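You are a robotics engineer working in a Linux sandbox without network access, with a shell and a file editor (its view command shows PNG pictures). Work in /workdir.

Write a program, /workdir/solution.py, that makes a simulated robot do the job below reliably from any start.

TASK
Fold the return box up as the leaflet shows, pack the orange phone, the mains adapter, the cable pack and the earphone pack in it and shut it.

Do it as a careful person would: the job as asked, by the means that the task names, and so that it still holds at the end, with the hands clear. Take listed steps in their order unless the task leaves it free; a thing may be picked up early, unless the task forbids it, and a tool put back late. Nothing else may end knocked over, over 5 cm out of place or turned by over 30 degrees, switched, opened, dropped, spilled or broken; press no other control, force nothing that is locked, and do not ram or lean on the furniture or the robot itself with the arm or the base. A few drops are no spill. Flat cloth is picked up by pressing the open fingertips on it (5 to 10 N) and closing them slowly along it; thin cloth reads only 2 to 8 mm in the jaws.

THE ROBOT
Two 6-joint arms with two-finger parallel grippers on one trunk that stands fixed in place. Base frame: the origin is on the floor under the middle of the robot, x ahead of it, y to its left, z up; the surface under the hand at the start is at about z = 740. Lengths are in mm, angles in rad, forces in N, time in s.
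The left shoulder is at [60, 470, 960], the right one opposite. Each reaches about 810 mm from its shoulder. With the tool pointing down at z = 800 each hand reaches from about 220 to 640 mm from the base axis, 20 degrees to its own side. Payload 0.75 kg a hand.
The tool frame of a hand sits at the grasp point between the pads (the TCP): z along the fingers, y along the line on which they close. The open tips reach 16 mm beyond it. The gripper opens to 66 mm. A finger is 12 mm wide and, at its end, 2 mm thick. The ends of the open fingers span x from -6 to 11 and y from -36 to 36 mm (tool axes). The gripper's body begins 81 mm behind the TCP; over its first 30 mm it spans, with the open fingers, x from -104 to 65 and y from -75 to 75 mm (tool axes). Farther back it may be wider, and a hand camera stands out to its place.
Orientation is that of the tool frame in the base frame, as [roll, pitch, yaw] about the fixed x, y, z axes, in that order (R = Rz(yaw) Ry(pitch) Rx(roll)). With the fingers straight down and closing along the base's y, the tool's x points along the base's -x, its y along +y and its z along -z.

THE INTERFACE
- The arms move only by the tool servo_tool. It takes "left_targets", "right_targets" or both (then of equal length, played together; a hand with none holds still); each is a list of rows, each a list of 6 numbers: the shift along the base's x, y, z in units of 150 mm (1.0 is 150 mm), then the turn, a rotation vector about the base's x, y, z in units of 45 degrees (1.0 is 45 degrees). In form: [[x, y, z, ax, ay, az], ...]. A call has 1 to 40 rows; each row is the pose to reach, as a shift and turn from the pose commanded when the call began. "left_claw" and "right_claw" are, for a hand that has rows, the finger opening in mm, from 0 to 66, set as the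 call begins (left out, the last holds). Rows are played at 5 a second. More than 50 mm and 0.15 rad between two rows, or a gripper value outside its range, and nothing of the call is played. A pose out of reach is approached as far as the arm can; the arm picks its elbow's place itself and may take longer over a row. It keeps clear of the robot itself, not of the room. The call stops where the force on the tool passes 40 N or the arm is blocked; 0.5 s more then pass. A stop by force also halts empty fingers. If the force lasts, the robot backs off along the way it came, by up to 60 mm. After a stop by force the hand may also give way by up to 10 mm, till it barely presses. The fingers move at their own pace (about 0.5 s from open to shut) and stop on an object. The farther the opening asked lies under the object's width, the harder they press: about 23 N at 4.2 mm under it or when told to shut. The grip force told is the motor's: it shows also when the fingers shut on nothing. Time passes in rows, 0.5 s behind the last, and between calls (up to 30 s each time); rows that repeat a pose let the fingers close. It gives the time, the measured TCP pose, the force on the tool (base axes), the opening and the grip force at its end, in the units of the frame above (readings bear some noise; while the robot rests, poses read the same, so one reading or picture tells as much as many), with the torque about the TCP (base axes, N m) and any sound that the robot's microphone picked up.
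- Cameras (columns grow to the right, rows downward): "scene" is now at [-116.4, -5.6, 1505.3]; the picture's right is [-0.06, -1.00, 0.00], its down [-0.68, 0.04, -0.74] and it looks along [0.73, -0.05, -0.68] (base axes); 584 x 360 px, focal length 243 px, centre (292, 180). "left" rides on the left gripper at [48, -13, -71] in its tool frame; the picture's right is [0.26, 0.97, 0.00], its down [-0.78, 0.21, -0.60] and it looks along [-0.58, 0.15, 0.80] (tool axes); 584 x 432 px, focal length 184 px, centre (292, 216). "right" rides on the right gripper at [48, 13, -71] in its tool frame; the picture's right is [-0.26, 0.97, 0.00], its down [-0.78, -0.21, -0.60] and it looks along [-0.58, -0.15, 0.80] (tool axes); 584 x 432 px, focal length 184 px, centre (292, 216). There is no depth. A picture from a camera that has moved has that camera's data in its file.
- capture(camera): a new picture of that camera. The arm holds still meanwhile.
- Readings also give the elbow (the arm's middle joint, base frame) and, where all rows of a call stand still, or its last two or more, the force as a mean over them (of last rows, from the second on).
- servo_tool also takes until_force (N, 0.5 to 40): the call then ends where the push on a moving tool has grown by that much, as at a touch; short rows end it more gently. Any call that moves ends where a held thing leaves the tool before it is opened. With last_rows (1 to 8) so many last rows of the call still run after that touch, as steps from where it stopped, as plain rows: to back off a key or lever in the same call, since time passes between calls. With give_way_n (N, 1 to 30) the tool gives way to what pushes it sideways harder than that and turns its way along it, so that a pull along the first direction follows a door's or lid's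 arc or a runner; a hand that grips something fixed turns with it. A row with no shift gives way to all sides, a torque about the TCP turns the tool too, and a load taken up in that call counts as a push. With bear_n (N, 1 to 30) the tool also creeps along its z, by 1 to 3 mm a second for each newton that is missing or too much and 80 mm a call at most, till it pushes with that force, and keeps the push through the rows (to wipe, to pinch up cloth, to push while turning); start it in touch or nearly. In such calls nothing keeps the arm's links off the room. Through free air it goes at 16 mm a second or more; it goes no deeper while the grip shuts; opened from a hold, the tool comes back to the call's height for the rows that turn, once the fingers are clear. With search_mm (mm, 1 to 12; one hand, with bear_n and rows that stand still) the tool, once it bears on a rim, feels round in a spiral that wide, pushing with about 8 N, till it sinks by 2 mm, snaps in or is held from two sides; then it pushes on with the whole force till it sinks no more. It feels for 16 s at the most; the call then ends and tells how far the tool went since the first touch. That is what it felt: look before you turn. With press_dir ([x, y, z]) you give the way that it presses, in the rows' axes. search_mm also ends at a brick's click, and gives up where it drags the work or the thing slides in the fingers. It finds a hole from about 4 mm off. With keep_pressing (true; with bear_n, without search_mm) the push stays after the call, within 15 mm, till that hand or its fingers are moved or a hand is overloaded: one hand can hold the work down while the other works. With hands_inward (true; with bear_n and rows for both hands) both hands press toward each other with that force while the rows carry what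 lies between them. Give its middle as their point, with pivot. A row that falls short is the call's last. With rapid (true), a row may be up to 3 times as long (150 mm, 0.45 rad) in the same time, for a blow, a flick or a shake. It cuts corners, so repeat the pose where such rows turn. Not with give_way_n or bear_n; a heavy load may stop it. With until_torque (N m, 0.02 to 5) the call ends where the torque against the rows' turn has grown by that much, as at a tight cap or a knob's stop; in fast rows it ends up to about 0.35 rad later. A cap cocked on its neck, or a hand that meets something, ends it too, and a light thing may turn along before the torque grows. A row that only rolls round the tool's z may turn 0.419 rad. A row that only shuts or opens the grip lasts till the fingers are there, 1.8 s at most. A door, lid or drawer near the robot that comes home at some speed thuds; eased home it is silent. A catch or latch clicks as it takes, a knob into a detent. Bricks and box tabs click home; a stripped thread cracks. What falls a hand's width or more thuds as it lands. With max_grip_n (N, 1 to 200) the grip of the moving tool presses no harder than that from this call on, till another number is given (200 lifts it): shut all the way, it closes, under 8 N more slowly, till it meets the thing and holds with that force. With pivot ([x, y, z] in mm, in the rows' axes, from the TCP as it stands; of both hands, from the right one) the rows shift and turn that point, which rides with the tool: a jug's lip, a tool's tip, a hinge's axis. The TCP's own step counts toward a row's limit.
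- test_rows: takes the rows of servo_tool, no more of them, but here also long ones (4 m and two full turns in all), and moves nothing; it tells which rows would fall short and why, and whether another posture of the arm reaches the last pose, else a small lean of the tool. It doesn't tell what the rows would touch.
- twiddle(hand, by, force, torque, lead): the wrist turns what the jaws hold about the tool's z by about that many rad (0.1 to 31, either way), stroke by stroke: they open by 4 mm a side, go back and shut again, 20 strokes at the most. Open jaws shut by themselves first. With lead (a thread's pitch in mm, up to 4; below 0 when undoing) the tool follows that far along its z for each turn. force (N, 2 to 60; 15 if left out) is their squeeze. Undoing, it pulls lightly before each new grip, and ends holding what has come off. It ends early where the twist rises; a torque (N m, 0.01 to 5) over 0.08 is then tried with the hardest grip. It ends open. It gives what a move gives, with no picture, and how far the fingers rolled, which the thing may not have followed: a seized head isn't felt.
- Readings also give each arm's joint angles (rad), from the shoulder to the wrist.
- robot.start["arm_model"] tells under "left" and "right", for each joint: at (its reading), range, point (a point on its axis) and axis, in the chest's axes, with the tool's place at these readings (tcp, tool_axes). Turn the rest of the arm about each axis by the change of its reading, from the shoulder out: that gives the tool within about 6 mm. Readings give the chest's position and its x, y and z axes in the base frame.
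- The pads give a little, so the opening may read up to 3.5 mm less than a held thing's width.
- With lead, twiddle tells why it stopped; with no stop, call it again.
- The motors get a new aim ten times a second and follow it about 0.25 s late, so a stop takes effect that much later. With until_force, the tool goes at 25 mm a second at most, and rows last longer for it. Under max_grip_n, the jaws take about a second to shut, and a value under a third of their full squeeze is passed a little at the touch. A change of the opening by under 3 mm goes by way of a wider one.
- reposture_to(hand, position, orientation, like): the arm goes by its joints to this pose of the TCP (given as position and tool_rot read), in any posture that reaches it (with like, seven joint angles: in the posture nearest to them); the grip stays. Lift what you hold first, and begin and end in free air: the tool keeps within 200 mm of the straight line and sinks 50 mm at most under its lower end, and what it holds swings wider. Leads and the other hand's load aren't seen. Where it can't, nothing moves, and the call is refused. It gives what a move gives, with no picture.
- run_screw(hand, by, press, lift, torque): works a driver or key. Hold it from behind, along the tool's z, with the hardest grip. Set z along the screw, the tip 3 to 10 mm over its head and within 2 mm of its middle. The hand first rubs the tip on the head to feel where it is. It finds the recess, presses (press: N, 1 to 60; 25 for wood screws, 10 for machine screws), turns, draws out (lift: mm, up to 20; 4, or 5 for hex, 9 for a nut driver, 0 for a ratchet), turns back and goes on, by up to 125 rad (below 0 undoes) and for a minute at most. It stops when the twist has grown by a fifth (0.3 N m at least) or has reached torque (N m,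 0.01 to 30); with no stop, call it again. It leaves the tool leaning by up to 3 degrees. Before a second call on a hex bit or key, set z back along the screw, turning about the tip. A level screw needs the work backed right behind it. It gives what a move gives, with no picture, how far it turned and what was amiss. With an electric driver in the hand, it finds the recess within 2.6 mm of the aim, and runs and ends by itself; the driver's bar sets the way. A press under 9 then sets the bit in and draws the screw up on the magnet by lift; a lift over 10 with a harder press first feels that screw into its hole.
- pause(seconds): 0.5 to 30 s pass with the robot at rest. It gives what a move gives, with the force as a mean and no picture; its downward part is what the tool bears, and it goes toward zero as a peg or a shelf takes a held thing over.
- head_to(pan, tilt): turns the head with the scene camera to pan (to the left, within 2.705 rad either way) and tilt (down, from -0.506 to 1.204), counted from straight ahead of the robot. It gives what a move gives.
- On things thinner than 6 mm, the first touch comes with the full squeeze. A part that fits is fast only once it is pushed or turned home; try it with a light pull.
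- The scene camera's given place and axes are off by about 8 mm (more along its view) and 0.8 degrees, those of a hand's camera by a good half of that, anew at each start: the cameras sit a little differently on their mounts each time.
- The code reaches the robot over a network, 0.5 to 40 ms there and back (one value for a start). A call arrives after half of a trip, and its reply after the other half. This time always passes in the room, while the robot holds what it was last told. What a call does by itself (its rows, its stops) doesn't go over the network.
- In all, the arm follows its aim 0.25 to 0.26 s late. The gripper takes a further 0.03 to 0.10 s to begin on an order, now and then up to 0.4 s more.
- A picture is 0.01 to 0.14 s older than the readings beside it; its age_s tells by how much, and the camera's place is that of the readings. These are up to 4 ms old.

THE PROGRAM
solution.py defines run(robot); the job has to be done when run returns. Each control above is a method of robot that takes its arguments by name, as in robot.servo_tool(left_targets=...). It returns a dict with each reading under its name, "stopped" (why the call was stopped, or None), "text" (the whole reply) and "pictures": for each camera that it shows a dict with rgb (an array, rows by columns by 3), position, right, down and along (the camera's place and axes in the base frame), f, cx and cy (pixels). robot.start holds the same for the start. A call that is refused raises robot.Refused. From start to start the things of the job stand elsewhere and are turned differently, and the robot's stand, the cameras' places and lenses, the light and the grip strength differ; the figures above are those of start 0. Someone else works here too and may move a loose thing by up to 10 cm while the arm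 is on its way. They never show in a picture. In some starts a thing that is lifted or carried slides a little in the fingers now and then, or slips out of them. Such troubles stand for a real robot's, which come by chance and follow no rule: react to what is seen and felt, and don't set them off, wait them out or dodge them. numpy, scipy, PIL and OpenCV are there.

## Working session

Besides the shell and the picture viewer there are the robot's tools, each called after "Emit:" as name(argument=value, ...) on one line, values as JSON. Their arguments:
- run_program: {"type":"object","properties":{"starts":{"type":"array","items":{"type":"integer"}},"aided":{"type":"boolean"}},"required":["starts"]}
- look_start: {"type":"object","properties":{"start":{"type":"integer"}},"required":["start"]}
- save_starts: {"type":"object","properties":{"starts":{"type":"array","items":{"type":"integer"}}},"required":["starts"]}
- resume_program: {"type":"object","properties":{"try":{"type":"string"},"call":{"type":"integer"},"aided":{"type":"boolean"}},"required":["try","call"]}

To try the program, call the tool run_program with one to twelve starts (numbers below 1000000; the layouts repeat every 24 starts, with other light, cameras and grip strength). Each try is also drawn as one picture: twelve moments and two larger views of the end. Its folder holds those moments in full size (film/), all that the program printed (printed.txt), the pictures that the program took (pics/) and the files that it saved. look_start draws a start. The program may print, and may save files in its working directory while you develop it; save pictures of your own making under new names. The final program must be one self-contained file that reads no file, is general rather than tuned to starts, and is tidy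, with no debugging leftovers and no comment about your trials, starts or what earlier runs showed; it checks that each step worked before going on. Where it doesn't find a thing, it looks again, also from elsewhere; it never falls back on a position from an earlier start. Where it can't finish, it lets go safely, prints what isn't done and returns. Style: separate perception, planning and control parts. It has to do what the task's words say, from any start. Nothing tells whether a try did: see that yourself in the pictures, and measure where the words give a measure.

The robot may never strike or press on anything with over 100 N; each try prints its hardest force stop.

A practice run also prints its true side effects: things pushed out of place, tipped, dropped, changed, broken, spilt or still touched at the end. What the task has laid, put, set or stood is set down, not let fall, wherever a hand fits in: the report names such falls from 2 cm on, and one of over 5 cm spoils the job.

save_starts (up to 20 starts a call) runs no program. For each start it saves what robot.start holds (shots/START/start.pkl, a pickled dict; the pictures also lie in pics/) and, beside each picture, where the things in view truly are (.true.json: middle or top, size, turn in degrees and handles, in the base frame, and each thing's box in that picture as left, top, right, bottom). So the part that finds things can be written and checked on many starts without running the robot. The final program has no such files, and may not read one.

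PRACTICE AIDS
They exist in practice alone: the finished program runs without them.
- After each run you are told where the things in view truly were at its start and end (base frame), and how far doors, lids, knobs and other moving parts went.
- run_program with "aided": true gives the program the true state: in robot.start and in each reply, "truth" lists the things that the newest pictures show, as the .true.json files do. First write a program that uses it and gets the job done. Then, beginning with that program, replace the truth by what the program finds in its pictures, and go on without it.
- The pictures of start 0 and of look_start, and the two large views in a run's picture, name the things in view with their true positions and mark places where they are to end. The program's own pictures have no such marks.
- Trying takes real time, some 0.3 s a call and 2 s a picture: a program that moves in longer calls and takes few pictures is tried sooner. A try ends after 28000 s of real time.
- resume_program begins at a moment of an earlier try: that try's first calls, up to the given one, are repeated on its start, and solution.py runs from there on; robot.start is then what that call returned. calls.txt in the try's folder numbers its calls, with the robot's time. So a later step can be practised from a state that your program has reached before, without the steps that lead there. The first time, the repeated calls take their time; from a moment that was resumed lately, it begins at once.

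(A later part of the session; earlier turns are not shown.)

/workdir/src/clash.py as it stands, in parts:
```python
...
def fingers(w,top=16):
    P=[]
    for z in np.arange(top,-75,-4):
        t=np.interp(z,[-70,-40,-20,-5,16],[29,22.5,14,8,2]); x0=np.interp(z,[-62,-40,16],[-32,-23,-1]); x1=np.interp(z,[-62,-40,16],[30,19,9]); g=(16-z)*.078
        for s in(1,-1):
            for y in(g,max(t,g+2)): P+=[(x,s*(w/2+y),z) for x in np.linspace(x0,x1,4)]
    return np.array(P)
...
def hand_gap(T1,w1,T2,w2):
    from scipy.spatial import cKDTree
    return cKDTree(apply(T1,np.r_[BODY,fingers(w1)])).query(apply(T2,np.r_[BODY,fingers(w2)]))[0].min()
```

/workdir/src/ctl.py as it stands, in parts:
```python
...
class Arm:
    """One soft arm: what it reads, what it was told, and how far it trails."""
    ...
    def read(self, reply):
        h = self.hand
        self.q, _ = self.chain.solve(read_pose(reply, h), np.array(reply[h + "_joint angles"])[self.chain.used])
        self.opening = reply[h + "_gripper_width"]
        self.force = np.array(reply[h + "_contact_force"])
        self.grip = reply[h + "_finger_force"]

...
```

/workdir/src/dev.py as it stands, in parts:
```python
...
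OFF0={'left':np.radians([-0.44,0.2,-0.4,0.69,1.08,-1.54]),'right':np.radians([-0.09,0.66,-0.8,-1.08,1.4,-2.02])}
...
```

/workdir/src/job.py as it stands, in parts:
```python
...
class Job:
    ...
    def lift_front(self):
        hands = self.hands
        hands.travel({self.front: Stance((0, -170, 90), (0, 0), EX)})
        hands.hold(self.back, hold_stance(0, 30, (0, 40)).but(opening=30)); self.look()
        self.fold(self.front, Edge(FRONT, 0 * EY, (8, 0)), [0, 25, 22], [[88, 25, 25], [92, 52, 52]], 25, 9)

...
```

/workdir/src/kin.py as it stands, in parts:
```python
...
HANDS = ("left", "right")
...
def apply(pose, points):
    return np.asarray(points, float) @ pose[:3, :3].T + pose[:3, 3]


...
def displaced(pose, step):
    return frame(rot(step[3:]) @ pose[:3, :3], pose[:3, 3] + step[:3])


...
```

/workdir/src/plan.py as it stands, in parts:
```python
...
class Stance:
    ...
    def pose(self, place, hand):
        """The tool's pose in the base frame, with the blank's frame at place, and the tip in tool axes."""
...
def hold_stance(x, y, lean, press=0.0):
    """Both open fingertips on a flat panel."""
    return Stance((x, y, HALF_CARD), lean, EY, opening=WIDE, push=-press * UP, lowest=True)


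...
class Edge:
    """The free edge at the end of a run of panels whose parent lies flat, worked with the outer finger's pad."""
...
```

```bash
cd /workdir && cat src/kin.py src/ctl.py src/clash.py src/dev.py; cat lg.py last.sh dry.py
```

```text
import numpy as np
from scipy.spatial.transform import Rotation

HANDS = ("left", "right")
UP = np.array([0.0, 0.0, 1.0])


def unit(v):
    v = np.asarray(v, float)
    return v / np.linalg.norm(v)


def skew(v):
    return np.array([[0, -v[2], v[1]], [v[2], 0, -v[0]], [-v[1], v[0], 0]], float)


def rot(vec):
    """Rotation matrix of a rotation vector."""
    angle = float(np.sqrt(vec[0] ** 2 + vec[1] ** 2 + vec[2] ** 2))
    if angle < 1e-12:
        return np.eye(3)
    k = skew(np.asarray(vec, float) / angle)
    return np.eye(3) + np.sin(angle) * k + (1 - np.cos(angle)) * k @ k


def rotvec(matrix):
    return Rotation.from_matrix(matrix).as_rotvec()


def frame(axes=None, origin=(0, 0, 0)):
    out = np.eye(4)
    if axes is not None:
        out[:3, :3] = axes
    out[:3, 3] = origin
    return out


def inverse(pose):
    return frame(pose[:3, :3].T, -pose[:3, :3].T @ pose[:3, 3])


def apply(pose, points):
    return np.asarray(points, float) @ pose[:3, :3].T + pose[:3, 3]


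def turn_about(point, vec):
    axes = rot(vec)
    return frame(axes, np.asarray(point, float) - axes @ point)


def difference(goal, pose):
    """Shift and turn (base axes) that lead from pose to goal."""
    return np.r_[goal[:3, 3] - pose[:3, 3], rotvec(goal[:3, :3] @ pose[:3, :3].T)]


def displaced(pose, step):
    return frame(rot(step[3:]) @ pose[:3, :3], pose[:3, 3] + step[:3])


def read_pose(reply, hand):
    axes = Rotation.from_euler("xyz", reply[hand + "_tool_rot"]).as_matrix()
    return frame(axes, reply[hand + "_position"])


class Chain:
    """Kinematics of one arm, built from the arm model that the robot tells."""

    def __init__(self, start, hand):
        model = start["arm_model"][hand]
        chest = frame(np.array(start["chest axes"]).T, start["chest position"])
        self.used = [i for i, (lo, hi) in enumerate(model["range"]) if hi > lo]
        self.zero = np.array(model["at"])[self.used]
        self.limits = np.array(model["range"])[self.used]
        self.points = apply(chest, np.array(model["point"])[self.used])
        self.axes = np.array([unit(chest[:3, :3] @ model["axis"][i]) for i in self.used])
        tool = Rotation.from_matrix(np.array(model["tool_axes"]).T).as_matrix()
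        self.tool = chest @ frame(tool, model["tcp"])

    def forward(self, q, links=None):
        """Tool pose and Jacobian (mm and rad for each rad of the joints)."""
        pose, points, axes = np.eye(4), [], []
        for point, axis, angle in zip(self.points, self.axes, q - self.zero):
            points.append(apply(pose, point))
            axes.append(pose[:3, :3] @ axis)
            pose = pose @ turn_about(point, axis * angle)
        pose = pose @ self.tool
        points, axes = np.array(points), np.array(axes)
        if links is not None:
            links.extend([points, axes])
        return pose, np.vstack([np.cross(axes, pose[:3, 3] - points).T, axes.T])

    def solve(self, goal, q):
        """Joint angles for a tool pose, near q, and what is left of the error in mm."""
        q = np.array(q, float)
        scale = np.array([1, 1, 1, 200, 200, 200.0])
        for _ in range(40):
            pose, jac = self.forward(q)
            error = difference(goal, pose) * scale
            if np.linalg.norm(error) < 0.02:
                break
            jac = jac * scale[:, None]
            step = np.linalg.solve(jac.T @ jac + 20 * np.eye(6), jac.T @ error)
            step *= min(1.0, 0.4 / np.abs(step).max())
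            q = np.clip(q + step, self.limits[:, 0], self.limits[:, 1])
        return q, float(np.linalg.norm(error))
from kin import *

ROW_UNITS = np.array([150.0] * 3 + [np.pi / 4] * 3)
STIFFNESS = np.array([140.0, 380.0, 320.0, 20.0, 55.0, 15.0])


class Arm:
    """One soft arm: what it reads, what it was told, and how far it trails."""

    def __init__(self, start, hand):
        self.hand = hand
        self.chain = Chain(start, hand)
        self.offsets = np.zeros(6)
        self.q = self.chain.zero.copy()
        self.read(start)
        self.slip = np.zeros(6)
        self.contact = np.array([4.0, 0.0, 16.0])
        self.trail = np.r_[np.zeros(6), np.ones(6), 2.9, 1.5, 10.0, 10.0]
        self.doubt = np.diag(np.r_[[4.0] * 3, [0.01] * 3, [0.5, 0.2, 0.3, 0.6, 0.6, 0.6], 0.8, 1.5, 15, 15] ** 2)
        self.told = self.command(self.q, self.slip)
        self.goal = self.pose()
        self.push = np.zeros(3)
        self.free = True

    def read(self, reply):
        h = self.hand
        self.q, _ = self.chain.solve(read_pose(reply, h), np.array(reply[h + "_joint angles"])[self.chain.used])
        self.opening = reply[h + "_gripper_width"]
        self.force = np.array(reply[h + "_contact_force"])
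        self.grip = reply[h + "_finger_force"]

    def pose(self):
        """Best estimate of where the tool truly is."""
        return self.chain.forward(self.q + self.offsets)[0]

    def compliance(self):
        """How far the tool gives way, in mm for each newton."""
        jac = self.chain.forward(self.q)[1][:3]
        return jac @ np.diag(1e-3 / STIFFNESS) @ jac.T

    def weight_torques(self, q):
        links = []
        tool, jac = self.chain.forward(q, links)
        points, axes = links
        masses = ((0.8, (points[1] + points[2]) / 2, 1), (0.7, (points[2] + points[4]) / 2, 3),
                  (0.2, points[4], 4), (0.75, apply(tool, [-5, 0, -110]), 5))
        torques = np.zeros(6)
        for mass, centre, last in masses:
            torques[:last + 1] -= 9.81e-3 * mass * np.cross(axes, centre - points)[:last + 1, 2]
        return torques, tool, jac

    def lead_terms(self, q, slip):
        """How the command must lead the joints at q, as a linear map of the trail figures."""
        torques, tool, jac = self.weight_torques(q)
        friction = np.array([3, 6, 3, 4, 5, 4]) + np.array([0, 2, 1.7, 0, 0, 0]) * np.abs(torques)
        joints = np.c_[np.diag(friction * slip), -np.diag(torques)[:, 1:5]] * 1e-3
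        return joints, tool, jac

    def command(self, q, slip, push=np.zeros(3)):
        """The pose to tell so that the joints come to q and the tool presses with push."""
        joints, tool, jac = self.lead_terms(q, slip)
        wrench = np.r_[push, np.cross(tool[:3, :3] @ self.contact, push)]
        lead = joints @ self.trail[6:] + jac.T @ wrench * 1e-3 / STIFFNESS
        return displaced(self.chain.forward(q + lead)[0], self.trail[:6])

    def learn(self, moved):
        """Refine the trail figures from a move that ended in free air."""
        joints, _, jac = self.lead_terms(self.q, self.slip)
        terms = np.c_[np.eye(6), jac @ joints]
        error = difference(self.told, self.command(self.q, self.slip))
        band = np.array([3, 16, 9, 4, 5, 4]) * 1e-3
        loose = np.where(np.abs(moved) > 0.02, 0.15, 1.0) * band
        noise = jac @ np.diag(loose ** 2) @ jac.T + np.diag(np.r_[[0.5] * 3, [0.004] * 3] ** 2)
        self.doubt[:6, :6] += np.diag(np.r_[[0.4] * 3, [0.001] * 3] ** 2)
        gain = self.doubt @ terms.T @ np.linalg.inv(terms @ self.doubt @ terms.T + noise)
        self.trail += gain @ error
        self.doubt -= gain @ terms @ self.doubt

    def settle(self):
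        """Take the place where the tool rests as its goal."""
        self.goal = frame(self.goal[:3, :3], self.pose()[:3, 3])

    def lose_track(self):
        """After a stop the commanded pose is the measured one."""
        self.slip[:] = 0
        self.told = self.chain.forward(self.q)[0]
        self.doubt[:6, :6] += np.diag(np.r_[[5.0] * 3, [0.01] * 3] ** 2)
        self.goal = self.pose()


def line(start, goal, speed=30.0):
    """Poses from start to goal, one for each row, speed in mm a row."""
    step = difference(goal, start)
    count = int(max(np.linalg.norm(step[:3]) / speed, np.linalg.norm(step[3:]) / min(0.11, speed / 100))) + 1
    return [displaced(start, step * (i + 1) / count) for i in range(count)]


class OutOfReach(Exception):
    pass


class Arms:
    """Plays paths of true tool poses on both arms."""

    def __init__(self, robot):
        self.robot = robot
        self.arm = {h: Arm(robot.start, h) for h in HANDS}
        self.reply = robot.start

    def __getitem__(self, hand):
        return self.arm[hand]

    def follow(self, paths, claws=None, push=None, touch=(), rest=1, **extras):
        """Play the paths together. Hands in touch, or with a push, end against something."""
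        push = push or {}
        count = max([len(p) for p in paths.values()] + [1]) + rest
        commands, moved = {}, {}
        for hand in paths:
            arm = self.arm[hand]
            path = list(paths[hand]) or [arm.goal]
            path += [path[-1]] * (count - len(path))
            pushes = np.atleast_2d(np.array(push.get(hand, np.zeros(3)), float))
            q, slip, commands[hand] = arm.q.copy(), arm.slip.copy(), []
            if not arm.free:
                q = arm.chain.solve(arm.goal, q + arm.offsets)[0] - arm.offsets
            marks = q.copy()
            for i, pose in enumerate(path):
                solved, miss = arm.chain.solve(pose, q + arm.offsets)
                if miss > 1.0:
                    raise OutOfReach(f"{hand} hand at {pose[:3, 3].round()}")
                change = solved - arm.offsets - q
                marks = np.where(change * slip < 0, q, marks)
                slip = np.clip(slip + change / 0.002, -1, 1)
                q = q + change
                wanted = pushes[min(i, len(pushes) - 1)]
                force = wanted if i else (arm.push + wanted) / 2 if count > 1 else wanted
                commands[hand].append(arm.command(q, slip, force))
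            moved[hand] = (q - marks, slip, path[-1], wanted)
        stopped = self.play(commands, claws or {}, extras)
        for hand, (travel, slip, goal, wanted) in moved.items():
            arm = self.arm[hand]
            if stopped:
                arm.lose_track()
                arm.push, arm.free = np.zeros(3), False
                continue
            arm.slip, arm.goal, arm.push = slip, goal, wanted
            arm.free = hand not in touch and not wanted.any()
            if arm.free:
                arm.learn(travel)
        return stopped

    def play(self, commands, claws, extras):
        for hand in commands:
            commands[hand] = [self.arm[hand].told] + commands[hand]
        dense = {hand: [] for hand in commands}
        for i in range(1, len(next(iter(commands.values())))):
            steps = {h: difference(c[i], c[i - 1]) for h, c in commands.items()}
            parts = int(max(max(np.linalg.norm(s[:3]) / 49, np.linalg.norm(s[3:]) / 0.147) for s in steps.values())) + 1
            for hand, step in steps.items():
                dense[hand] += [displaced(commands[hand][i - 1], step * (k + 1) / parts) for k in range(parts)]
        first = 0
        while first < len(next(iter(dense.values()))):
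            call, count = dict(extras), 40
            for hand, poses in dense.items():
                turns = [np.linalg.norm(difference(p, self.arm[hand].told)[3:]) for p in poses[first:first + 40]]
                count = min([count] + [i for i, turn in enumerate(turns) if turn > 2.6])
            for hand, poses in dense.items():
                arm, chunk = self.arm[hand], poses[first:first + count]
                call[hand + "_targets"] = [(difference(p, arm.told) / ROW_UNITS).tolist() for p in chunk]
                arm.told = chunk[-1]
                if hand in claws and first == 0:
                    call[hand + "_claw"] = float(claws[hand])
            self.reply = self.robot.servo_tool(**call)
            for arm in self.arm.values():
                arm.read(self.reply)
            if self.reply["stopped"] or "out of reach" in self.reply["text"]:
                return self.reply["stopped"] or "out of reach"
            first += count
        return None

    def nudge(self, hand, shifts, claw=None, **extras):
        """Shift the commanded pose as it stands, so that a press on something lasts."""
        arm = self.arm[hand]
        rows = [displaced(arm.told, np.r_[shift, 0, 0, 0]) for shift in shifts]
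        stopped = self.play({hand: rows}, {} if claw is None else {hand: claw}, extras)
        arm.free = False
        if stopped:
            arm.lose_track()
        return stopped

    def go(self, goals, speed=30.0, **options):
        return self.follow({h: line(self.arm[h].goal, g, speed) for h, g in goals.items()}, **options)

    def touch_down(self, hands, depth=25.0):
        """Lower the hands in short steps until each rests on something; tell which do."""
        first = {h: self.arm[h].goal[2, 3] for h in hands}
        steps = {h: float(np.clip(3.5 / np.linalg.inv(self.arm[h].compliance())[2, 2], 1.2, 3.0)) for h in hands}
        moving, landed, lags = list(hands), [], {h: [] for h in hands}
        while moving:
            self.follow({h: [displaced(self.arm[h].goal, np.r_[-steps[h] * UP, 0, 0, 0])] for h in moving},
                        touch=moving, rest=0)
            for hand in list(moving):
                arm = self.arm[hand]
                lags[hand].append((arm.pose()[2, 3] - arm.goal[2, 3], arm.force[2]))
                lag, force = np.array(lags[hand]).T
                if len(lag) > 2 and lag[-1] - lag[-3] > 1.4 * steps[hand] and force[-1] > 9.5:
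                    landed.append(hand)
                if hand in landed or first[hand] - arm.goal[2, 3] > depth:
                    moving.remove(hand)
        for hand in landed:
            self.arm[hand].settle()
        return landed
from plan import *
import cv2
def boxpts(x,y,z,n=12):
    g=[np.linspace(a,b,max(2,int(abs(b-a)/n)+1)) for a,b in (x,y,z)]
    return np.array(np.meshgrid(*g)).reshape(3,-1).T
BODY=np.r_[boxpts((-40,25),(-75,75),(-111,-81)),boxpts((-104,-40),(-30,30),(-155,-100)),boxpts((25,66),(-35,35),(-108,-72)),boxpts((-30,30),(-35,35),(-200,-111))]
def fingers(w,top=16):
    P=[]
    for z in np.arange(top,-75,-4):
        t=np.interp(z,[-70,-40,-20,-5,16],[29,22.5,14,8,2]); x0=np.interp(z,[-62,-40,16],[-32,-23,-1]); x1=np.interp(z,[-62,-40,16],[30,19,9]); g=(16-z)*.078
        for s in(1,-1):
            for y in(g,max(t,g+2)): P+=[(x,s*(w/2+y),z) for x in np.linspace(x0,x1,4)]
    return np.array(P)
def panel_gap(pts,angles):
    best=(1e9,'')
    for n,F in folded(angles).items():
        p=apply(inverse(F),pts); poly=PANELS[n].outline.astype('f4'); lo,hi=poly.min(0),poly.max(0)
        d=np.linalg.norm(np.c_[np.maximum(np.maximum(lo-p[:,:2],p[:,:2]-hi),0),p[:,2]],axis=1).min()-1.5
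        best=min(best,(round(d),n))
    return best
def hand_gap(T1,w1,T2,w2):
    from scipy.spatial import cKDTree
    return cKDTree(apply(T1,np.r_[BODY,fingers(w1)])).query(apply(T2,np.r_[BODY,fingers(w2)]))[0].min()
from ctl import *
from rec import Rec
import pickle
np.set_printoptions(precision=1,suppress=True,linewidth=200)
DOWN=np.diag([-1.,1,-1])
TIP=frame(None,[2,0,16])
def az(h,p): return np.arctan2(p[1]-(470 if h=='left' else -470),p[0]-60)
def tool(p,heading,tilt,roll=0,tip=(2,0,16)):
    R=rot([0,0,heading])@rot([0,-np.radians(tilt),0])@rot([0,0,np.radians(roll)])@DOWN
    return frame(R,np.array(p,float)-R@np.array(tip,float))
def wrap(main):
    def run(robot):
        robot=Rec(robot)
        try: main(robot)
        finally: robot.save()
    return run
OFF0={'left':np.radians([-0.44,0.2,-0.4,0.69,1.08,-1.54]),'right':np.radians([-0.09,0.66,-0.8,-1.08,1.4,-2.02])}
import builtins
def say(*a):
    with open('out.txt','a') as f: builtins.print(*a,file=f)
SHORT={'right front ear':'RFE','left front ear':'LFE','right back ear':'RBE','left back ear':'LBE','right side':'RS','left side':'LS','front wall':'FW','wall top':'WT','inner wall':'IW','back wall':'BW','lid':'LID','lid flap':'FLAP','right lid wing':'RW','left lid wing':'LW'}
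def truth(r): return {t['name']:t for t in r.get('truth',[])}
def angles(r): return {SHORT[n[11:]]:t['now'] for n,t in truth(r).items() if 'now' in t and n[11:] in SHORT}
def boxpose(r):
    b=truth(r)['return box']; return frame(rot([0,0,np.radians(b['yaw'])]),[*b['centre'][:2],741.5])
def state(r):
    b=truth(r).get('return box',{}); return f"box {b.get('centre')} {b.get('yaw')} t{b.get('tilt')} ".replace('.0','')+' '.join(f'{k}{v:.0f}' for k,v in sorted(angles(r).items()) if abs(v)>.5)
def wedge(p,heading,tilt,roll,w=66):
    T=tool(p,heading,tilt,roll); s=-1 if T[2,1]>0 else 1
    return tool(p,heading,tilt,roll,(4,s*(w/2+1),16))
def arc(B,piv,out,a,r): 
    a=np.radians(a); return apply(B,np.array([*piv,0])+r*(np.cos(a)*np.array([*out,0])+np.sin(a)*UP))
import pickle,sys,glob,numpy as np,re
sys.path.insert(0,'/workdir/src'); from dev import *
run=sorted(glob.glob('/workdir/runs/*'))[-1] if sys.argv[1]=='-' else glob.glob('/workdir/runs/'+sys.argv[1]+'*')[0]
l=pickle.load(open(run+'/log.pkl','rb')); a,b=int(sys.argv[2]),int(sys.argv[3])
for i,(n,k,r) in enumerate(l):
    if a<=i<=b:
        if n in('servo_tool','pause'):
            extra=[x for x in r['text'].split('\n') if not re.match(r'(clock|left_|right_|chest|head|left joints|right joints|truth)',x)]
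            print(i,len(k.get('left_targets',k.get('right_targets',[]))),*[f"{h[0]}{np.array(r[h+'_position'])} F{np.array(r[h+'_contact_force']).round()} w{r[h+'_gripper_width']:.0f}" for h in HANDS if h+'_targets' in k],' '.join(extra)[:250])
        else: print(i,n,k)
#!/bin/bash
ls -d /workdir/runs/* | sort | tail -1
import sys,pickle,runpy,os,json; sys.path.insert(0,'/workdir/src')
from kin import *; import ctl
np.set_printoptions(precision=2,suppress=True,linewidth=200)
class Fake:
    class Refused(Exception): pass
    def __init__(s,start):
        s.start=start; s.r=dict(start); s.arm={h:ctl.Arm(start,h) for h in HANDS}; s.n=0
        s.cmd={h:s.arm[h].told for h in HANDS}; s.q={h:s.arm[h].q for h in HANDS}; s.lo={h:[] for h in HANDS}
    def servo_tool(s,**k):
        s.n+=1; r=dict(s.r); r['stopped']=None
        for h in HANDS:
            if h+'_targets' not in k: continue
            c0=s.cmd[h]; a=s.arm[h]; rows=k[h+'_targets']; assert 1<=len(rows)<=40
            for row in rows:
                s.cmd[h]=displaced(c0,np.array(row)*ctl.ROW_UNITS); s.q[h],_=a.chain.solve(s.cmd[h],s.q[h]); s.lo[h].append(s.q[h])
            q=s.q[h]+a.weight_torques(s.q[h])[0]*np.array([0,2.9,1.5,10,10,0])*1e-3
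            P=a.chain.forward(q)[0]; r[h+'_position']=list(P[:3,3]); r[h+'_tool_rot']=list(Rotation.from_matrix(P[:3,:3]).as_euler('xyz')); r[h+'_joint angles']=list(np.insert(q,2,0))
            if h+'_claw' in k: r[h+'_gripper_width']=k[h+'_claw']
        s.r=r; return r
    def capture(s,camera): return s.r
    def pause(s,seconds): return s.r
    def head_to(s,**k): return s.r
if __name__=='__main__':
    n=sys.argv[1]; st=pickle.load(open(f'/workdir/shots/{n}/start.pkl','rb')) if n.isdigit() else pickle.load(open(n,'rb'))[0][2]
    if n.isdigit(): st['truth']=json.load(open(f'/workdir/shots/{n}/pics/000_scene.true.json'))['things']
    os.makedirs('/tmp/dry',exist_ok=True); os.chdir('/tmp/dry'); open('out.txt','w'); f=Fake(st)
    if os.path.exists('/workdir/from.txt'):
        import glob, job; r,name=open('/workdir/from.txt').read().split(); j,base=pickle.load(open(glob.glob('/workdir/runs/'+r+'*')[0]+f'/{name}.snap','rb')); print('resume at call',base)
        f.r=dict(j.arms.reply)
        for h in HANDS: f.cmd[h]=j.arms[h].told; f.q[h]=j.arms[h].q
    try: runpy.run_path('/workdir/solution.py')['run'](f)
    finally:
        for h in HANDS:
            if f.lo[h]: Q=np.array(f.lo[h]); print(h,'min',Q.min(0),'max',Q.max(0),'last',Q[-1],'minabs q4',np.abs(Q[:,4]).min().round(2))
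        print(f.n,'calls')
```

```bash
cd /workdir && cat $(./last.sh)/out.txt; ls $(./last.sh); cat show.py; cat src/rec.py; cat src/exp1.py; cat solution.py; ls start0/pics; ls v | head -50
```

```text
shut ['left'] l[ -3 -176 -2]F[ 16 -22 21]w48g7 r[-2 29 1]F[ 4 2 24]w30g0    [385 0 179] NS75 NFE71 NBE79 FS71 FFE75 FBE82
   1/-0/-0@-2,-175,0w47g8 3/1/1@-2,-175,5w47g8 3/5/5@-2,-174,13w47g8 1/13/12@-2,-171,21w47g8 0/-0/2@3,-135,36w26g0 0/-0/2@2,-117,45w0g8
waited l[ 2 -116 45]F[-2 0 -4]w0g7 r[-1 29 1]F[ 2 7 23]w30g0    [386 -1 178] IW2
let go False l[ -2 -182 38]F[-9 9 -6]w66g0 r[-1 29 1]F[ 1 7 21]w30g0    [386 -1 178]
shut ['left'] l[ -2 -176 -2]F[ 19 -24 23]w45g8 r[-2 29 1]F[ 0 6 21]w30g0    [386 -1 178]
   0/1/3@-1,-175,1w41g7 0/5/7@-1,-175,8w39g8 -0/10/13@-1,-172,17w38g8 -0/15/18@-2,-168,25w38g7 10/19/31@-0,-147,36w28g2 16/24/34@1,-133,41w7g3
waited l[ 1 -129 43]F[-3 -4 1]w3g9 r[-1 29 1]F[-2 6 22]w30g0    [386 -1 178] FW19 WT26 IW35
let go True l[ 2 -187 37]F[-9 8 -4]w66g0 r[-1 29 1]F[-1 6 22]w30g0    [386 -1 178] FW6 WT10 IW16
top l[ -8 -46 75]F[ 0 -2 3]w65g0 r[-2 29 1]F[2 5 4]w31g2 stopped in row 29 (left hand): the force   [389 -6 177] FW93 WT20 IW28 NS73 NFE100 FS72 FFE101
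back l[ 5 -99 100]F[-10 11 -3]w63g0 r[-2 29 2]F[-4 -4 7]w29g0    [392 -13 177] FW49 WT10 IW16 NFE73 FFE75
== lift_front call 247 clock 359.1 out [392 -13 177.4] FW49 WT10 IW16 NS73 NFE73 NBE79 FS73 FFE75 FBE81
   50/12/18@-1,-121,76w56g0 54/11/18@0,-115,79w56g0 60/12/18@0,-105,82w56g0 64/12/18@0,-98,84w56g0 70/12/19@1,-87,85w56g0 76/13/18@0,-80,84w56g0 81/13/19@1,-72,83w56g0 87/13/19@1,-65,79w56g0 90/15/21@1,-58,77w56g0 93/17/24@1,-52,75w56g0 95/22/29@1,-46,70w56g0 96/26/34@1,-42,65w55g0 98/29/35@1,-40,63w55g0 98/31/35@1,-38,62w54g0 98/33/35@1,-38,60w52g0 99/34/35@1,-36,59w48g0 98/34/37@0,-37,59w45g2 97/35/38@-5,-42,59w39g0 96/34/36@-7,-45,60w33g0 96/35/37@-9,-45,59w29g0 95/36/39@-9,-45,59w26g0 95/36/39@-9,-45,58w22g0 95/37/41@-9,-45,57w19g1 93/39/44@-9,-47,57w13g2
down l[ -9 -47 57]F[-7 12 13]w13g2 r[-5 44 2]F[-3 0 8]w30g0    [404 -27 175] FW93 WT39 IW44 NS78 NFE114 FS78 FFE115
pinched l[ -9 -53 57]F[-10 15 16]w0g12 r[-4 44 2]F[-4 -3 6]w30g0    [404 -27 175] FW86 WT43 IW46 NFE105 FFE106
open l[-10 -41 59]F[ 4 -7 2]w29g0 r[-4 44 2]F[-3 -2 7]w30g0  OOR  [404 -27 175] FW93 WT38 IW40 NFE108
== roll_front call 279 clock 390.2 out [401 -67 174.7] FW65 WT23 IW24 NS78 NFE83 NBE79 FS78 FFE82 FBE81
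calls.txt
film
film.png
lift_front.snap
log.pkl
out.txt
pics
printed.txt
roll_front.snap
solution.py
import sys,pickle,os,glob; sys.path.insert(0,'/workdir/src')
from plot import *
# show.py run cols scale idx...   (scene pictures are cropped and doubled)
if os.path.exists('/workdir/v/a.png'): os.remove('/workdir/v/a.png')
run=sorted(glob.glob('/workdir/runs/*'))[-1] if sys.argv[1]=='-' else glob.glob('/workdir/runs/'+sys.argv[1]+'*')[0]
log=pickle.load(open(run+'/log.pkl','rb')); caps=[(a['camera'],r['pictures'][a['camera']]['rgb'][...,::-1]) for n,a,r in log if n=='capture']
sc=float(sys.argv[3]); ims=[]
for i in ([int(x) for x in sys.argv[4:]] or range(len(caps))):
    c,im=caps[i]
    if c=='scene': im=cv2.resize(im[100:316,150:442],(584,432),interpolation=cv2.INTER_CUBIC)
    im=(255*(im/255.)**0.8).astype('uint8')
    im=cv2.resize(im,None,fx=sc,fy=sc,interpolation=cv2.INTER_AREA if sc<1 else cv2.INTER_CUBIC); cv2.putText(im,f'{i} {c}',(5,18),0,.6,(0,255,255),2); ims.append(im)
grid(ims,int(sys.argv[2]))
import pickle, os, glob, numpy as np
class Rec:
    """Logs all calls; if /workdir/resume.txt says 'run n', the first n calls are answered from that run's log."""
    def __init__(s, robot):
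        s.r=robot; s.start=robot.start; s.Refused=robot.Refused; s.n=0; s.old=[]
        if os.path.exists('/workdir/resume.txt'):
            run,n=open('/workdir/resume.txt').read().split()
            log=[l for l in pickle.load(open(glob.glob('/workdir/runs/'+run+'*')[0]+'/log.pkl','rb')) if l[0]!='note']
            s.start=log[0][2]; s.old=log[1:int(n)+1]
        s.log=[('start',{},s.strip(s.start))]
    def strip(s,r):
        r=dict(r)
        if r.get('pictures'): r['pictures']={c:dict(p) for c,p in r['pictures'].items()}
        return r
    def __getattr__(s,name):
        f=getattr(s.r,name)
        def call(**kw):
            if s.n<len(s.old):
                assert s.old[s.n][0]==name,(s.n,name); kw,r=s.old[s.n][1:]
            else: r=f(**kw)
            s.n+=1; s.log.append((name,kw,s.strip(r))); return r
        return call
    def note(s,tag,val): s.log.append(('note',tag,val))
    def save(s): pickle.dump(s.log,open('log.pkl','wb'))
from job import *
class Exp(Job):
    def trial(self, hand, edge, top, grip, ramp=7, down=4, step=1.4, push=1.5):
        hands, arm, flat = self.hands, self.arms[hand], np.zeros(len(top))
        landed = hands.land({hand: edge.stance(flat, gap=5.0, ramp=ramp)}, 25, depth=14)
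        hands.nudge(hand, [-edge.outward * min(k, 8) for k in range(2, 18, 2)], 0, max_grip_n=9)
        hands.nudge(hand, [-down / 2 * UP, -down * UP], max_grip_n=grip)
        shift = (hands.tip(hand) - edge.corner(flat)) * [1, 1, 0]; say(f'{edge.names[-1]} grip {grip} ramp {ramp} down {down} shift {shift @ edge.outward:.1f} w{arm.opening:.0f} g{arm.grip}')
        if 'dry' in os.getcwd(): shift, arm.opening = 0 * shift, 36
        w = arm.opening
        rows = [edge.stance(a, push=-edge.outward * push * grip, opening=w, ramp=ramp).but(shift) for a in blend([flat, top], step)[1:]]
        hands.stance[hand] = rows[0]; out = []
        for k in range(0, len(rows), 3):
            hands.play({hand: rows[k:k + 3]}, rest=0); self.look()
            a = [self.box.angles[n] for n in edge.names]; d = hands.tip(hand) - edge.corner(a)
            out.append(f"{sum(a):.0f}({d @ edge.radial(sum(a)):.1f},{d @ edge.radial(sum(a) + 90):.1f})g{arm.grip:.0f}")
            if arm.opening < w - 14 and 'dry' not in os.getcwd(): break
        say('    ', *out)
        hands.nudge(hand, [np.zeros(3)] * 2, WIDE, max_grip_n=200); hands.stance[hand] = rows[0].but(opening=WIDE); arm.settle()
        hands.go({hand: edge.stance(flat, gap=15).but(30 * UP)}, 10); self.look()
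    def test(self):
        hands = self.hands
        hands.travel({self.front: Stance((0, -190, 90), (0, 0), EX)})
        hands.hold(self.back, hold_stance(0, 30, (0, 40)).but(opening=30)); self.look()
        for grip, ramp in ((2, 7), (3.5, 7), (5, 7), (2, 20), (3.5, 20), (3.5, 4), (3.5, 7), (2, 7)):
            self.trial(self.front, Edge(FRONT, 0 * EY, (8, 0)), [13, 10, 10], grip, ramp)
        self.rep('end'); hands.rise(HANDS, 70)
import sys; sys.path.insert(0,'/workdir/src')
from job import *
run=staged(Job,['centre_blank','fold_sides','fold_ears','lift_front','roll_front'])
000_left.json
000_left.png
000_right.json
000_right.png
000_scene.json
000_scene.png
a.png
all0.png
all1.png
b.png
half.npy
left.png
right.png
scene.png
```

View /workdir/start0/pics/000_scene.png

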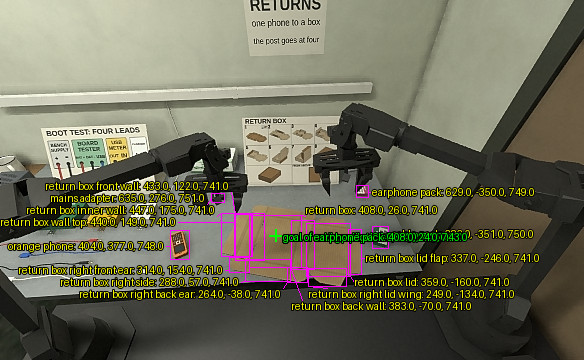

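```bash
cd /workdir && python3 lg.py 041 50 100 | cut -c1-330; cat runs/041*/printed.txt | tail -20
```

```text
50 4 l[400.5 151.3 777.5] F[-2. 18. -4.] w38 r[388.5 -34.4 763.1] F[ 2. -5. 23.] w30 
51 4 l[400.6 147.4 786.1] F[-4. 19. -2.] w38 r[388.5 -34.6 763.1] F[ 1. -6. 23.] w30 
52 4 l[398.3 132.3 796.5] F[ 1.  6. -5.] w28 r[388.5 -34.6 763.2] F[ 0. -5. 23.] w30 
53 4 l[396.7 128.6 799.7] F[-2.  8. -4.] w7 r[388.4 -34.5 763.2] F[-0. -5. 22.] w30 
54 10 l[396.7 127.  801.6] F[3. 4. 1.] w3 
55 2 l[393.7 122.3 803.5] F[-2.  5. -6.] w66 
56 3 l[396.6 152.6 799.5] F[ 8. -8. -4.] w66 
57 3 l[397.4 142.2 783. ] F[-8.  8.  3.] w66 
58 2 l[398.  140.4 783. ] F[-7.  7.  3.] w66 
59 40 l[404.2  15.  846.4] F[0. 2. 3.] w65 r[392.4 -39.4 763.3] F[-2. -5.  4.] w31 stops so far: 1, the hardest at 40 N stopped in row 29 (left hand): the force on the tool passed its limit at 40 N (the readings are from after the stop) (hand on the other arm); the commanded pose is now the measured one
60 17 l[396.5  63.2 870.7] F[ 10. -11.  -3.] w63 r[394.3 -45.9 764. ] F[4. 4. 7.] w29 stops so far: 1, the hardest at 40 N
61 3 l[396.8  64.4 892.3] F[-1.  2. -7.] w63 stops so far: 1, the hardest at 40 N
62 5 l[405.  147.  863.7] F[ 2. -3.  2.] w56 stops so far: 1, the hardest at 40 N
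63 4 l[403.9 149.1 829.9] F[ 3. -1.  4.] w56 stops so far: 1, the hardest at 40 N
64 1 l[404.1 137.  824.6] F[-8.  8.  3.] w56 r[394.1 -46.1 764.1] F[5. 4. 7.] w29 stops so far: 1, the hardest at 40 N
65 1 l[402.5 130.9 827.8] F[-8.  9.  1.] w56 r[394.1 -46.1 764.1] F[4. 4. 7.] w29 stops so far: 1, the hardest at 40 N
66 1 l[402.1 121.  830.8] F[-8.  9.  2.] w56 r[394.  -46.1 764.1] F[3. 2. 6.] w29 stops so far: 1, the hardest at 40 N
67 1 l[401.2 113.8 832.4] F[-8. 10.  0.] w56 r[393.9 -46.2 764.1] F[ 1. -0.  7.] w29 stops so far: 1, the hardest at 40 N
68 1 l[400.6 103.1 833.6] F[-9. 10.  0.] w56 r[393.9 -46.2 764.1] F[2. 1. 8.] w29 stops so far: 1, the hardest at 40 N
69 1 l[400.5  95.4 833.1] F[-9. 11.  2.] w56 r[393.9 -46.2 764.2] F[2. 1. 8.] w29 stops so far: 1, the hardest at 40 N
70 1 l[399.7  87.8 831.6] F[-9. 10.  2.] w56 r[393.9 -46.  764.3] F[2. 1. 7.] w30 stops so far: 1, the hardest at 40 N
71 1 l[399.1  80.7 828.5] F[-9. 12.  1.] w56 r[393.8 -46.1 764.3] F[3. 2. 6.] w29 stops so far: 1, the hardest at 40 N
72 1 l[398.7  73.7 827.3] F[-8. 11.  3.] w56 r[393.8 -46.1 764.2] F[2. 2. 7.] w29 stops so far: 1, the hardest at 40 N
73 1 l[398.5  66.8 825.2] F[-9. 12.  5.] w56 r[393.8 -46.1 764.2] F[3. 1. 6.] w29 stops so far: 1, the hardest at 40 N
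74 1 l[398.4  60.1 821.6] F[-10.  13.   4.] w56 r[393.8 -46.1 764.2] F[3. 3. 7.] w29 stops so far: 1, the hardest at 40 N
75 1 l[398.4  55.5 817.9] F[-11.  14.   6.] w55 r[393.8 -46.3 764.1] F[2. 2. 7.] w29 stops so far: 1, the hardest at 40 N
76 1 l[398.1  52.5 816. ] F[-11.  16.   9.] w55 r[394.1 -46.4 763.9] F[3. 3. 6.] w29 stops so far: 1, the hardest at 40 N
77 1 l[398.9  50.3 815.8] F[-12.  18.  13.] w54 r[394.4 -46.8 763.9] F[3. 0. 8.] w29 stops so far: 1, the hardest at 40 N
78 1 l[400.3  46.3 815.3] F[-9. 13. 16.] w52 r[395.2 -47.9 764.1] F[ 3. -0. 10.] w30 stops so far: 1, the hardest at 40 N
79 1 l[401.   42.4 814.5] F[-15.  22.  17.] w48 r[395.6 -48.3 763.8] F[ 3. -2.  9.] w30 stops so far: 1, the hardest at 40 N
80 1 l[404.7  39.8 814.4] F[-17.  26.  19.] w45 r[398.5 -51.2 764.1] F[ 2. -8.  7.] w30 stops so far: 1, the hardest at 40 N
81 1 l[411.7  38.8 814.7] F[ 11. -12.   4.] w39 r[400.8 -53.4 763.6] F[-3. -5.  5.] w30 stops so far: 2, the hardest at 40 N stopped in row 1 (left hand): the force on the tool passed its limit at 40 N (the readings are from after the stop) (hand on the other arm); the commanded pose is now the measured one
82 1 l[416.6  33.8 816.6] F[-2.  4.  3.] w33 r[403.3 -61.3 763.9] F[-1. -2.  5.] w30 stops so far: 3, the hardest at 40 N stopped in row 1 (left hand): the force on the tool passed its limit at 40 N (the readings are from after the stop) (hand on the other arm); the commanded pose is now the measured one
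83 1 l[419.7  29.8 815.5] F[-14.  23.  25.] w29 r[405.3 -66.2 763.9] F[6. 1. 5.] w30 stops so far: 3, the hardest at 40 N
84 1 l[420.1  27.3 815.2] F[-2.  2.  3.] w26 r[405.9 -68.3 764.2] F[-1. -3.  4.] w30 stops so far: 4, the hardest at 40 N stopped in row 1 (left hand): the force on the tool passed its limit at 40 N (the readings are from after the stop) (hand on the other arm); the commanded pose is now the measured one
85 1 l[420.7  25.2 814.3] F[ 1. 10. 34.] w22 r[406.4 -72.  764.1] F[ 1. -5.  5.] w30 stops so far: 4, the hardest at 40 N
86 1 l[420.3  23.8 813.8] F[ 2. -0. 25.] w19 r[406.2 -73.4 764.1] F[ 2. -1.  3.] w30 stops so far: 4, the hardest at 40 N
87 1 l[419.9  23.2 813.5] F[  6. -13.  13.] w13 r[406.1 -73.5 764.2] F[3. 0. 8.] w30 stops so far: 4, the hardest at 40 N
88 5 l[420.   23.3 814.3] F[  9. -16.  16.] w0 stops so far: 4, the hardest at 40 N
89 2 l[421.3  25.7 815.3] F[-4.  8.  2.] w29 left hand out of reach, approached as far as the arm can: row 1 (row 1: the arm can't take that pose from this posture; short by 0.0 mm and 0.052 rad) stops so far: 4, the hardest at 40 N
90 6 l[423.3  33.6 832.7] F[ 10. -12.  -3.] w30 r[408.9 -70.5 862.7] F[ 2.  1. -5.] w30 stops so far: 4, the hardest at 40 N
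91 capture {'camera': 'scene'}
92 capture {'camera': 'left'}
```

View /workdir/runs/041_start0/film.png

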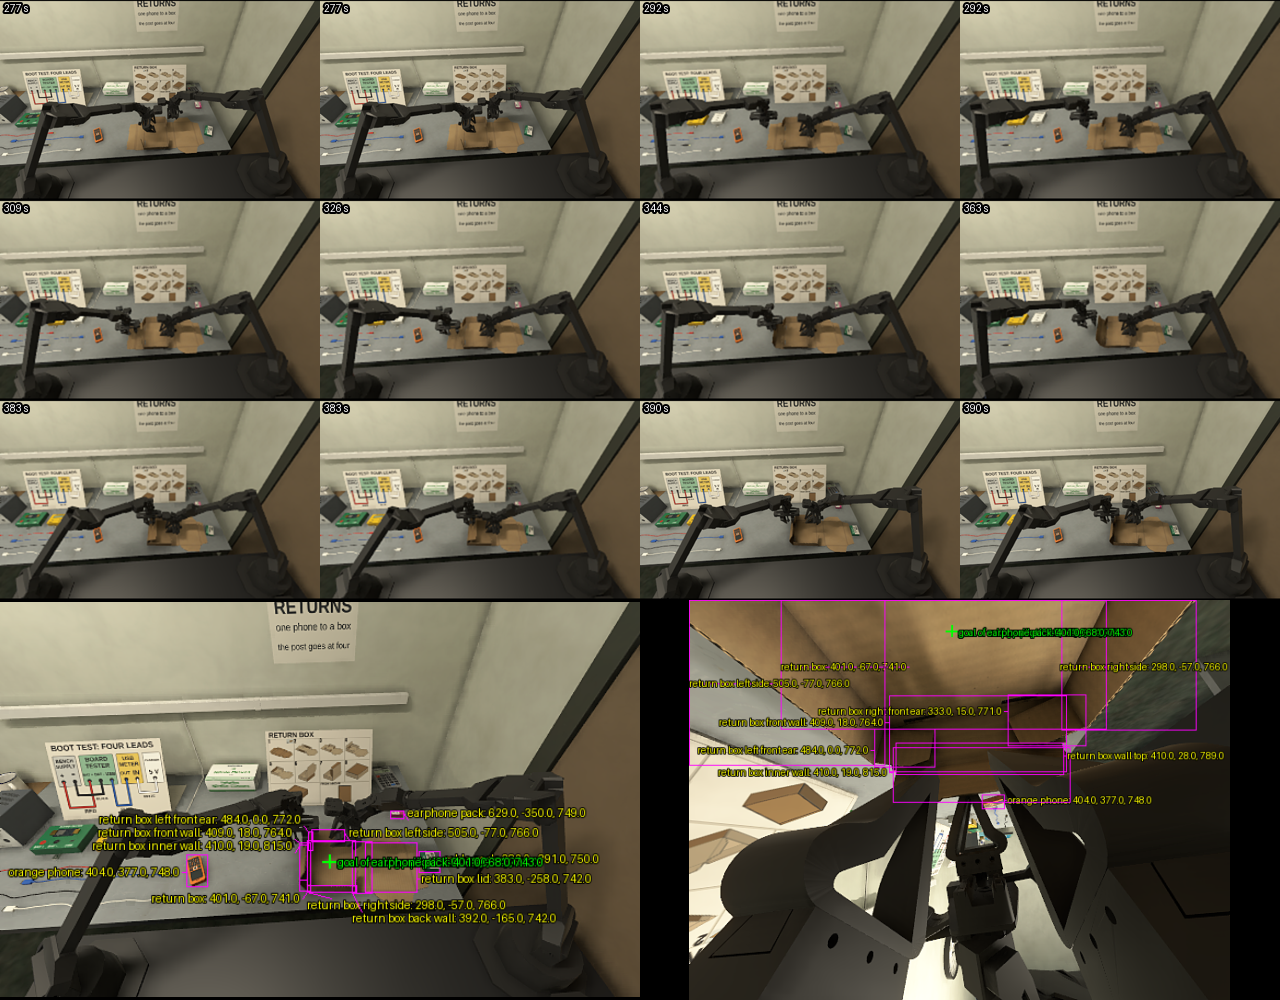

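```bash
cd /workdir && cat > /tmp/g.py <<'E'
import sys,pickle,glob; sys.path.insert(0,'/workdir/src')
from dev import *; from clash import *
from scipy.spatial import cKDTree
l=pickle.load(open(glob.glob('runs/041*')[0]+'/log.pkl','rb'))
st=pickle.load(open('shots/0/start.pkl','rb'))
A={h:Arm(st,h) for h in HANDS}
for i in range(70,89):
    n,k,r=l[i]
    T={}
    for h in HANDS: A[h].offsets=OFF0[h]; A[h].read(r); T[h]=A[h].pose()
    P={h:np.r_[BODY,fingers(A[h].opening)] for h in HANDS}
    d,j=cKDTree(apply(T['left'],P['left'])).query(apply(T['right'],P['right'])); m=d.argmin()
    print(i,round(d[m]),P['left'][j[m]],P['right'][m],A['right'].force)
E
python3 /tmp/g.py; python3 -c "
import pickle
st=pickle.load(open('shots/0/start.pkl','rb')); print(st['arm_model']['left']); print(st.keys())"; ls runs/041*/film
```

```text
70 65 [-14. -75. -81.] [-104.  -30. -100.] [2.4 0.9 7. ]
71 57 [-14. -75. -81.] [-104.  -30. -100.] [2.8 1.7 6.4]
72 48 [-14. -75. -81.] [-104.  -30. -100.] [2.4 1.5 6.7]
73 39 [-14. -75. -81.] [-104.  -30. -100.] [2.6 1.2 5.6]
74 28 [-14. -75. -81.] [-104.  -30. -100.] [3.2 3.1 7.1]
75 20 [-14. -75. -81.] [-104.  -30. -100.] [1.5 1.7 7.2]
76 15 [-27. -75. -81.] [-104.  -30. -100.] [3.2 3.  6.1]
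77 11 [-27. -75. -81.] [-104.  -30. -100.] [3.1 0.5 8.4]
78 7 [-14. -75. -81.] [-104.  -18. -100.] [ 2.9 -0.3  9.6]
79 5 [ 25. -75. -81.] [-104.   18. -100.] [ 2.8 -2.2  8.6]
80 5 [ 25. -75. -81.] [-104.   18. -100.] [ 1.9 -7.9  7.4]
81 6 [ 25. -75. -81.] [-104.   18. -100.] [-2.7 -4.7  4.6]
82 6 [-14. -75. -81.] [-104.  -30. -100.] [-1. -2.  5.]
83 6 [-14. -75. -81.] [-104.  -30. -100.] [6.3 1.2 4.9]
84 6 [-14. -75. -81.] [-104.  -30. -100.] [-0.7 -3.   4.3]
85 5 [-14. -75. -81.] [-104.  -30. -100.] [ 0.9 -5.2  4.7]
86 5 [-14. -75. -81.] [-104.  -30. -100.] [ 2.3 -0.8  2.8]
87 5 [-14. -75. -81.] [-104.  -30. -100.] [2.8 0.2 7.6]
88 4 [-14. -75. -81.] [-104.  -30. -100.] [4.7 2.6 6.3]
{'at': [0.88541, 0.18972, 0.0, 1.48091, -0.00052, 1.48283, 0.88401], 'range': [[-3.05433, 3.05433], [-1.81514, 1.22173], [0.0, 0.0], [0.03491, 3.10669], [-3.05433, 3.05433], [-1.8326, 2.19911], [-3.05433, 3.05433]], 'point': [[60.0, 470.0, -48.0], [60.0, 470.0, 0.0], [60.0, 470.0, 0.0], [132.8, 380.9, 283.4], [258.8, 226.9, 263.4], [321.8, 149.8, 253.5], [321.0, 150.8, 148.7]], 'axis': [[0.0, 0.0, -1.0], [0.7742, 0.633, 0.0], [0.0, 0.0, 0.0], [0.7742, 0.633, 0.0], [-0.6298, 0.7703, 0.0997], [0.7742, 0.6329, 0.0006], [0.0071, -0.0096, 0.9999]], 'slides': [False, False, False, False, False, False, False], 'tcp': [320.4, 151.8, 53.7], 'tool_axes': [[-1.0, 0.0007, 0.0064], [0.0007, 1.0, 0.0096], [-0.0064, 0.0096, -0.9999]]}
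dict_keys(['stopped', 'text', 'clock', 'left_position', 'left_tool_rot', 'left_contact_force', 'left_torque', 'left_gripper_width', 'left_finger_force', 'left_joint angles', 'left_elbow', 'right_position', 'right_tool_rot', 'right_contact_force', 'right_torque', 'right_gripper_width', 'right_finger_force', 'right_joint angles', 'right_elbow', 'chest position', 'chest axes', 'head pan, tilt', 'pictures', 'arm_model'])
00_277s.png
01_277s.png
02_292s.png
03_292s.png
04_309s.png
05_326s.png
06_344s.png
07_363s.png
08_383s.png
09_383s.png
10_390s.png
11_390s.png
```

```bash
cd /workdir && python3 - <<'E'
import re
s=open('dry.py').read()
s=s.replace("""        s.n+=1; r=dict(s.r); r['stopped']=None
""","""        s.n+=1; r=dict(s.r); r['stopped']=None
        n=len(k.get('left_targets',k.get('right_targets'))); gaps=[]
        for i in sorted(set(list(range(0,n,3))+[n-1])):
            T=[displaced(s.cmd[h],np.array(k[h+'_targets'][i])*ctl.ROW_UNITS) if h+'_targets' in k else s.cmd[h] for h in HANDS]
            w=[k.get(h+'_claw',r[h+'_gripper_width']) for h in HANDS]
            if np.linalg.norm(T[0][:3,3]-T[1][:3,3])<300: gaps.append(hand_gap(T[0],w[0],T[1],w[1]))
        if gaps and min(gaps)<30: print(f'call {s.n} gap {min(gaps):.0f}',[f.name for f in traceback.extract_stack() if 'job.py' in f.filename][1:])
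""")
s=s.replace("import ctl\n","import ctl, traceback\nfrom clash import hand_gap\n")
open('dry.py','w').write(s)
s=open('src/job.py').read()
s=s.replace("hold_stance(0, 30, (0, 40)).but(opening=30)","hold_stance(0, 42, (0, 44)).but(opening=30)")
s=s.replace("Edge(FRONT, 0 * EY, (8, 0)), [0, 25, 22]","Edge(FRONT, 0 * EY, (8, 0), 24), [0, 25, 22]")
open('src/job.py','w').write(s)
E
python3 dry.py 0 2>&1 | tail -30
```

```text
resume at call 187
call 1 gap 7 ['lift_front']
left min [ 0.7  0.4  1.2 -0.   0.5 -1. ] max [0.9 0.8 1.8 0.5 1.2 0.9] last [ 0.9  0.6  1.2 -0.   1.2  0.9] minabs q4 0.52
right min [ 0.7  0.4  1.4  0.4  0.5 -2.4] max [ 0.7  0.8  2.   1.7  0.9 -1. ] last [ 0.7  0.4  1.9  1.3  0.6 -1.9] minabs q4 0.45
74 calls
```

Emit:
resume_program(try="037_start0", call=187, aided=true)

```text
start 0: the program ran to its end; ended at 376 s after 76 calls; force stops 0; side effects: none; picture: runs/042_start0/film.png
truly, at the start (base frame, mm): return box middle [408.0, 26.0, 741.0], turned 165.0 degrees; orange phone middle [404.0, 377.0, 748.0], turned 114.0 degrees; return box inside top [408.0, 24.0, 743.0], turned 165.0 degrees; mains adapter middle [635.0, 276.0, 751.0], turned 11.0 degrees; cable pack middle [383.0, -351.0, 750.0], turned -24.0 degrees; earphone pack middle [629.0, -350.0, 749.0], turned 174.0 degrees; return box right front ear middle [314.0, 154.0, 741.0], turned to -0.0 degrees (shut 90.0, open 0.0); return box right side middle [288.0, 57.0, 741.0], turned to 0.0 degrees (shut 90.0, open 0.0); return box front wall middle [433.0, 122.0, 741.0], turned to -0.0 degrees (shut 90.0, open 0.0); return box wall top middle [440.0, 149.0, 741.0], turned to -0.0 degrees (shut 90.0, open 0.0); return box inner wall middle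 [447.0, 175.0, 741.0], turned to -0.0 degrees (shut 90.0, open 0.0); return box lid middle [359.0, -160.0, 741.0], turned to -0.0 degrees (shut 90.0, open 0.0); return box right lid wing middle [249.0, -134.0, 741.0], turned to 0.0 degrees (shut 90.0, open 0.0); return box lid flap middle [337.0, -246.0, 741.0], turned to 0.0 degrees (shut 90.0, open 0.0); return box right back ear middle [264.0, -38.0, 741.0], turned to 0.0 degrees (shut 90.0, open 0.0); return box back wall middle [383.0, -70.0, 741.0], turned to -0.0 degrees (shut 90.0, open 0.0)
truly, at the end (base frame, mm): return box middle [382.0, -7.0, 741.0], turned 178.0 degrees; orange phone middle [404.0, 377.0, 748.0], turned 114.0 degrees; return box inside top [382.0, -8.0, 743.0], turned 178.0 degrees; mains adapter middle [635.0, 276.0, 751.0], turned 11.0 degrees; cable pack middle [383.0, -351.0, 750.0], turned -24.0 degrees; return box left front ear middle [465.0, 70.0, 774.0], turned to 74.4 degrees (shut 90.0, open 0.0); return box front wall middle [385.0, 92.0, 742.0], turned to 0.2 degrees (shut 90.0, open 0.0); return box left back ear middle [462.0, -84.0, 774.0], turned to 81.4 degrees (shut 90.0, open 0.0); return box right front ear middle [306.0, 76.0, 772.0], turned to 71.2 degrees (shut 90.0, open 0.0); return box wall top middle [386.0, 120.0, 742.0], turned to 0.0 degrees (shut 90.0, open 0.0); return box back wall middle [380.0, -105.0, 742.0], turned to 0.0 degrees (shut 90.0, open 0.0); return box inner wall middle [386.0, 145.0, 751.0], turned to 23.0 degrees (shut 90.0, open 0.0); return box left side middle [489.0, -10.0, 765.0], turned to 70.8 degrees (shut 90.0, open 0.0); return box right side middle [277.0, -4.0, 765.0], turned to 74.6 degrees (shut 90.0, open 0.0); return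 box lid middle [377.0, -199.0, 742.0], turned to -0.0 degrees (shut 90.0, open 0.0); return box left lid wing middle [490.0, -205.0, 742.0], turned to 0.3 degrees (shut 90.0, open 0.0)
truly, parts that move: return box right front ear turns from 90 (shut) to 0 (open) degrees: -0 at the start, -0 to 71.4 on the way, 71.2 at the end; return box right side turns from 90 (shut) to 0 (open) degrees: 0 at the start, 0 to 74.7 on the way, 74.6 at the end; return box front wall turns from 90 (shut) to 0 (open) degrees: -0 at the start, -0.1 to 6.6 on the way, 0.2 at the end; return box wall top turns from 90 (shut) to 0 (open) degrees: -0 at the start, -0.2 to 15.2 on the way, 0 at the end; return box inner wall turns from 90 (shut) to 0 (open) degrees: -0 at the start, -0 to 58.1 on the way, 23 at the end; return box lid turns from 90 (shut) to 0 (open) degrees: -0 at the start, -0.2 to -0 on the way, -0 at the end; return box right lid wing turns from 90 (shut) to 0 (open) degrees: 0 at the start, 0 to 0 on the way, 0 at the end; return box lid flap turns from 90 (shut) to 0 (open) degrees: 0 at the start, 0 to 0 on the way, 0 at the end
```

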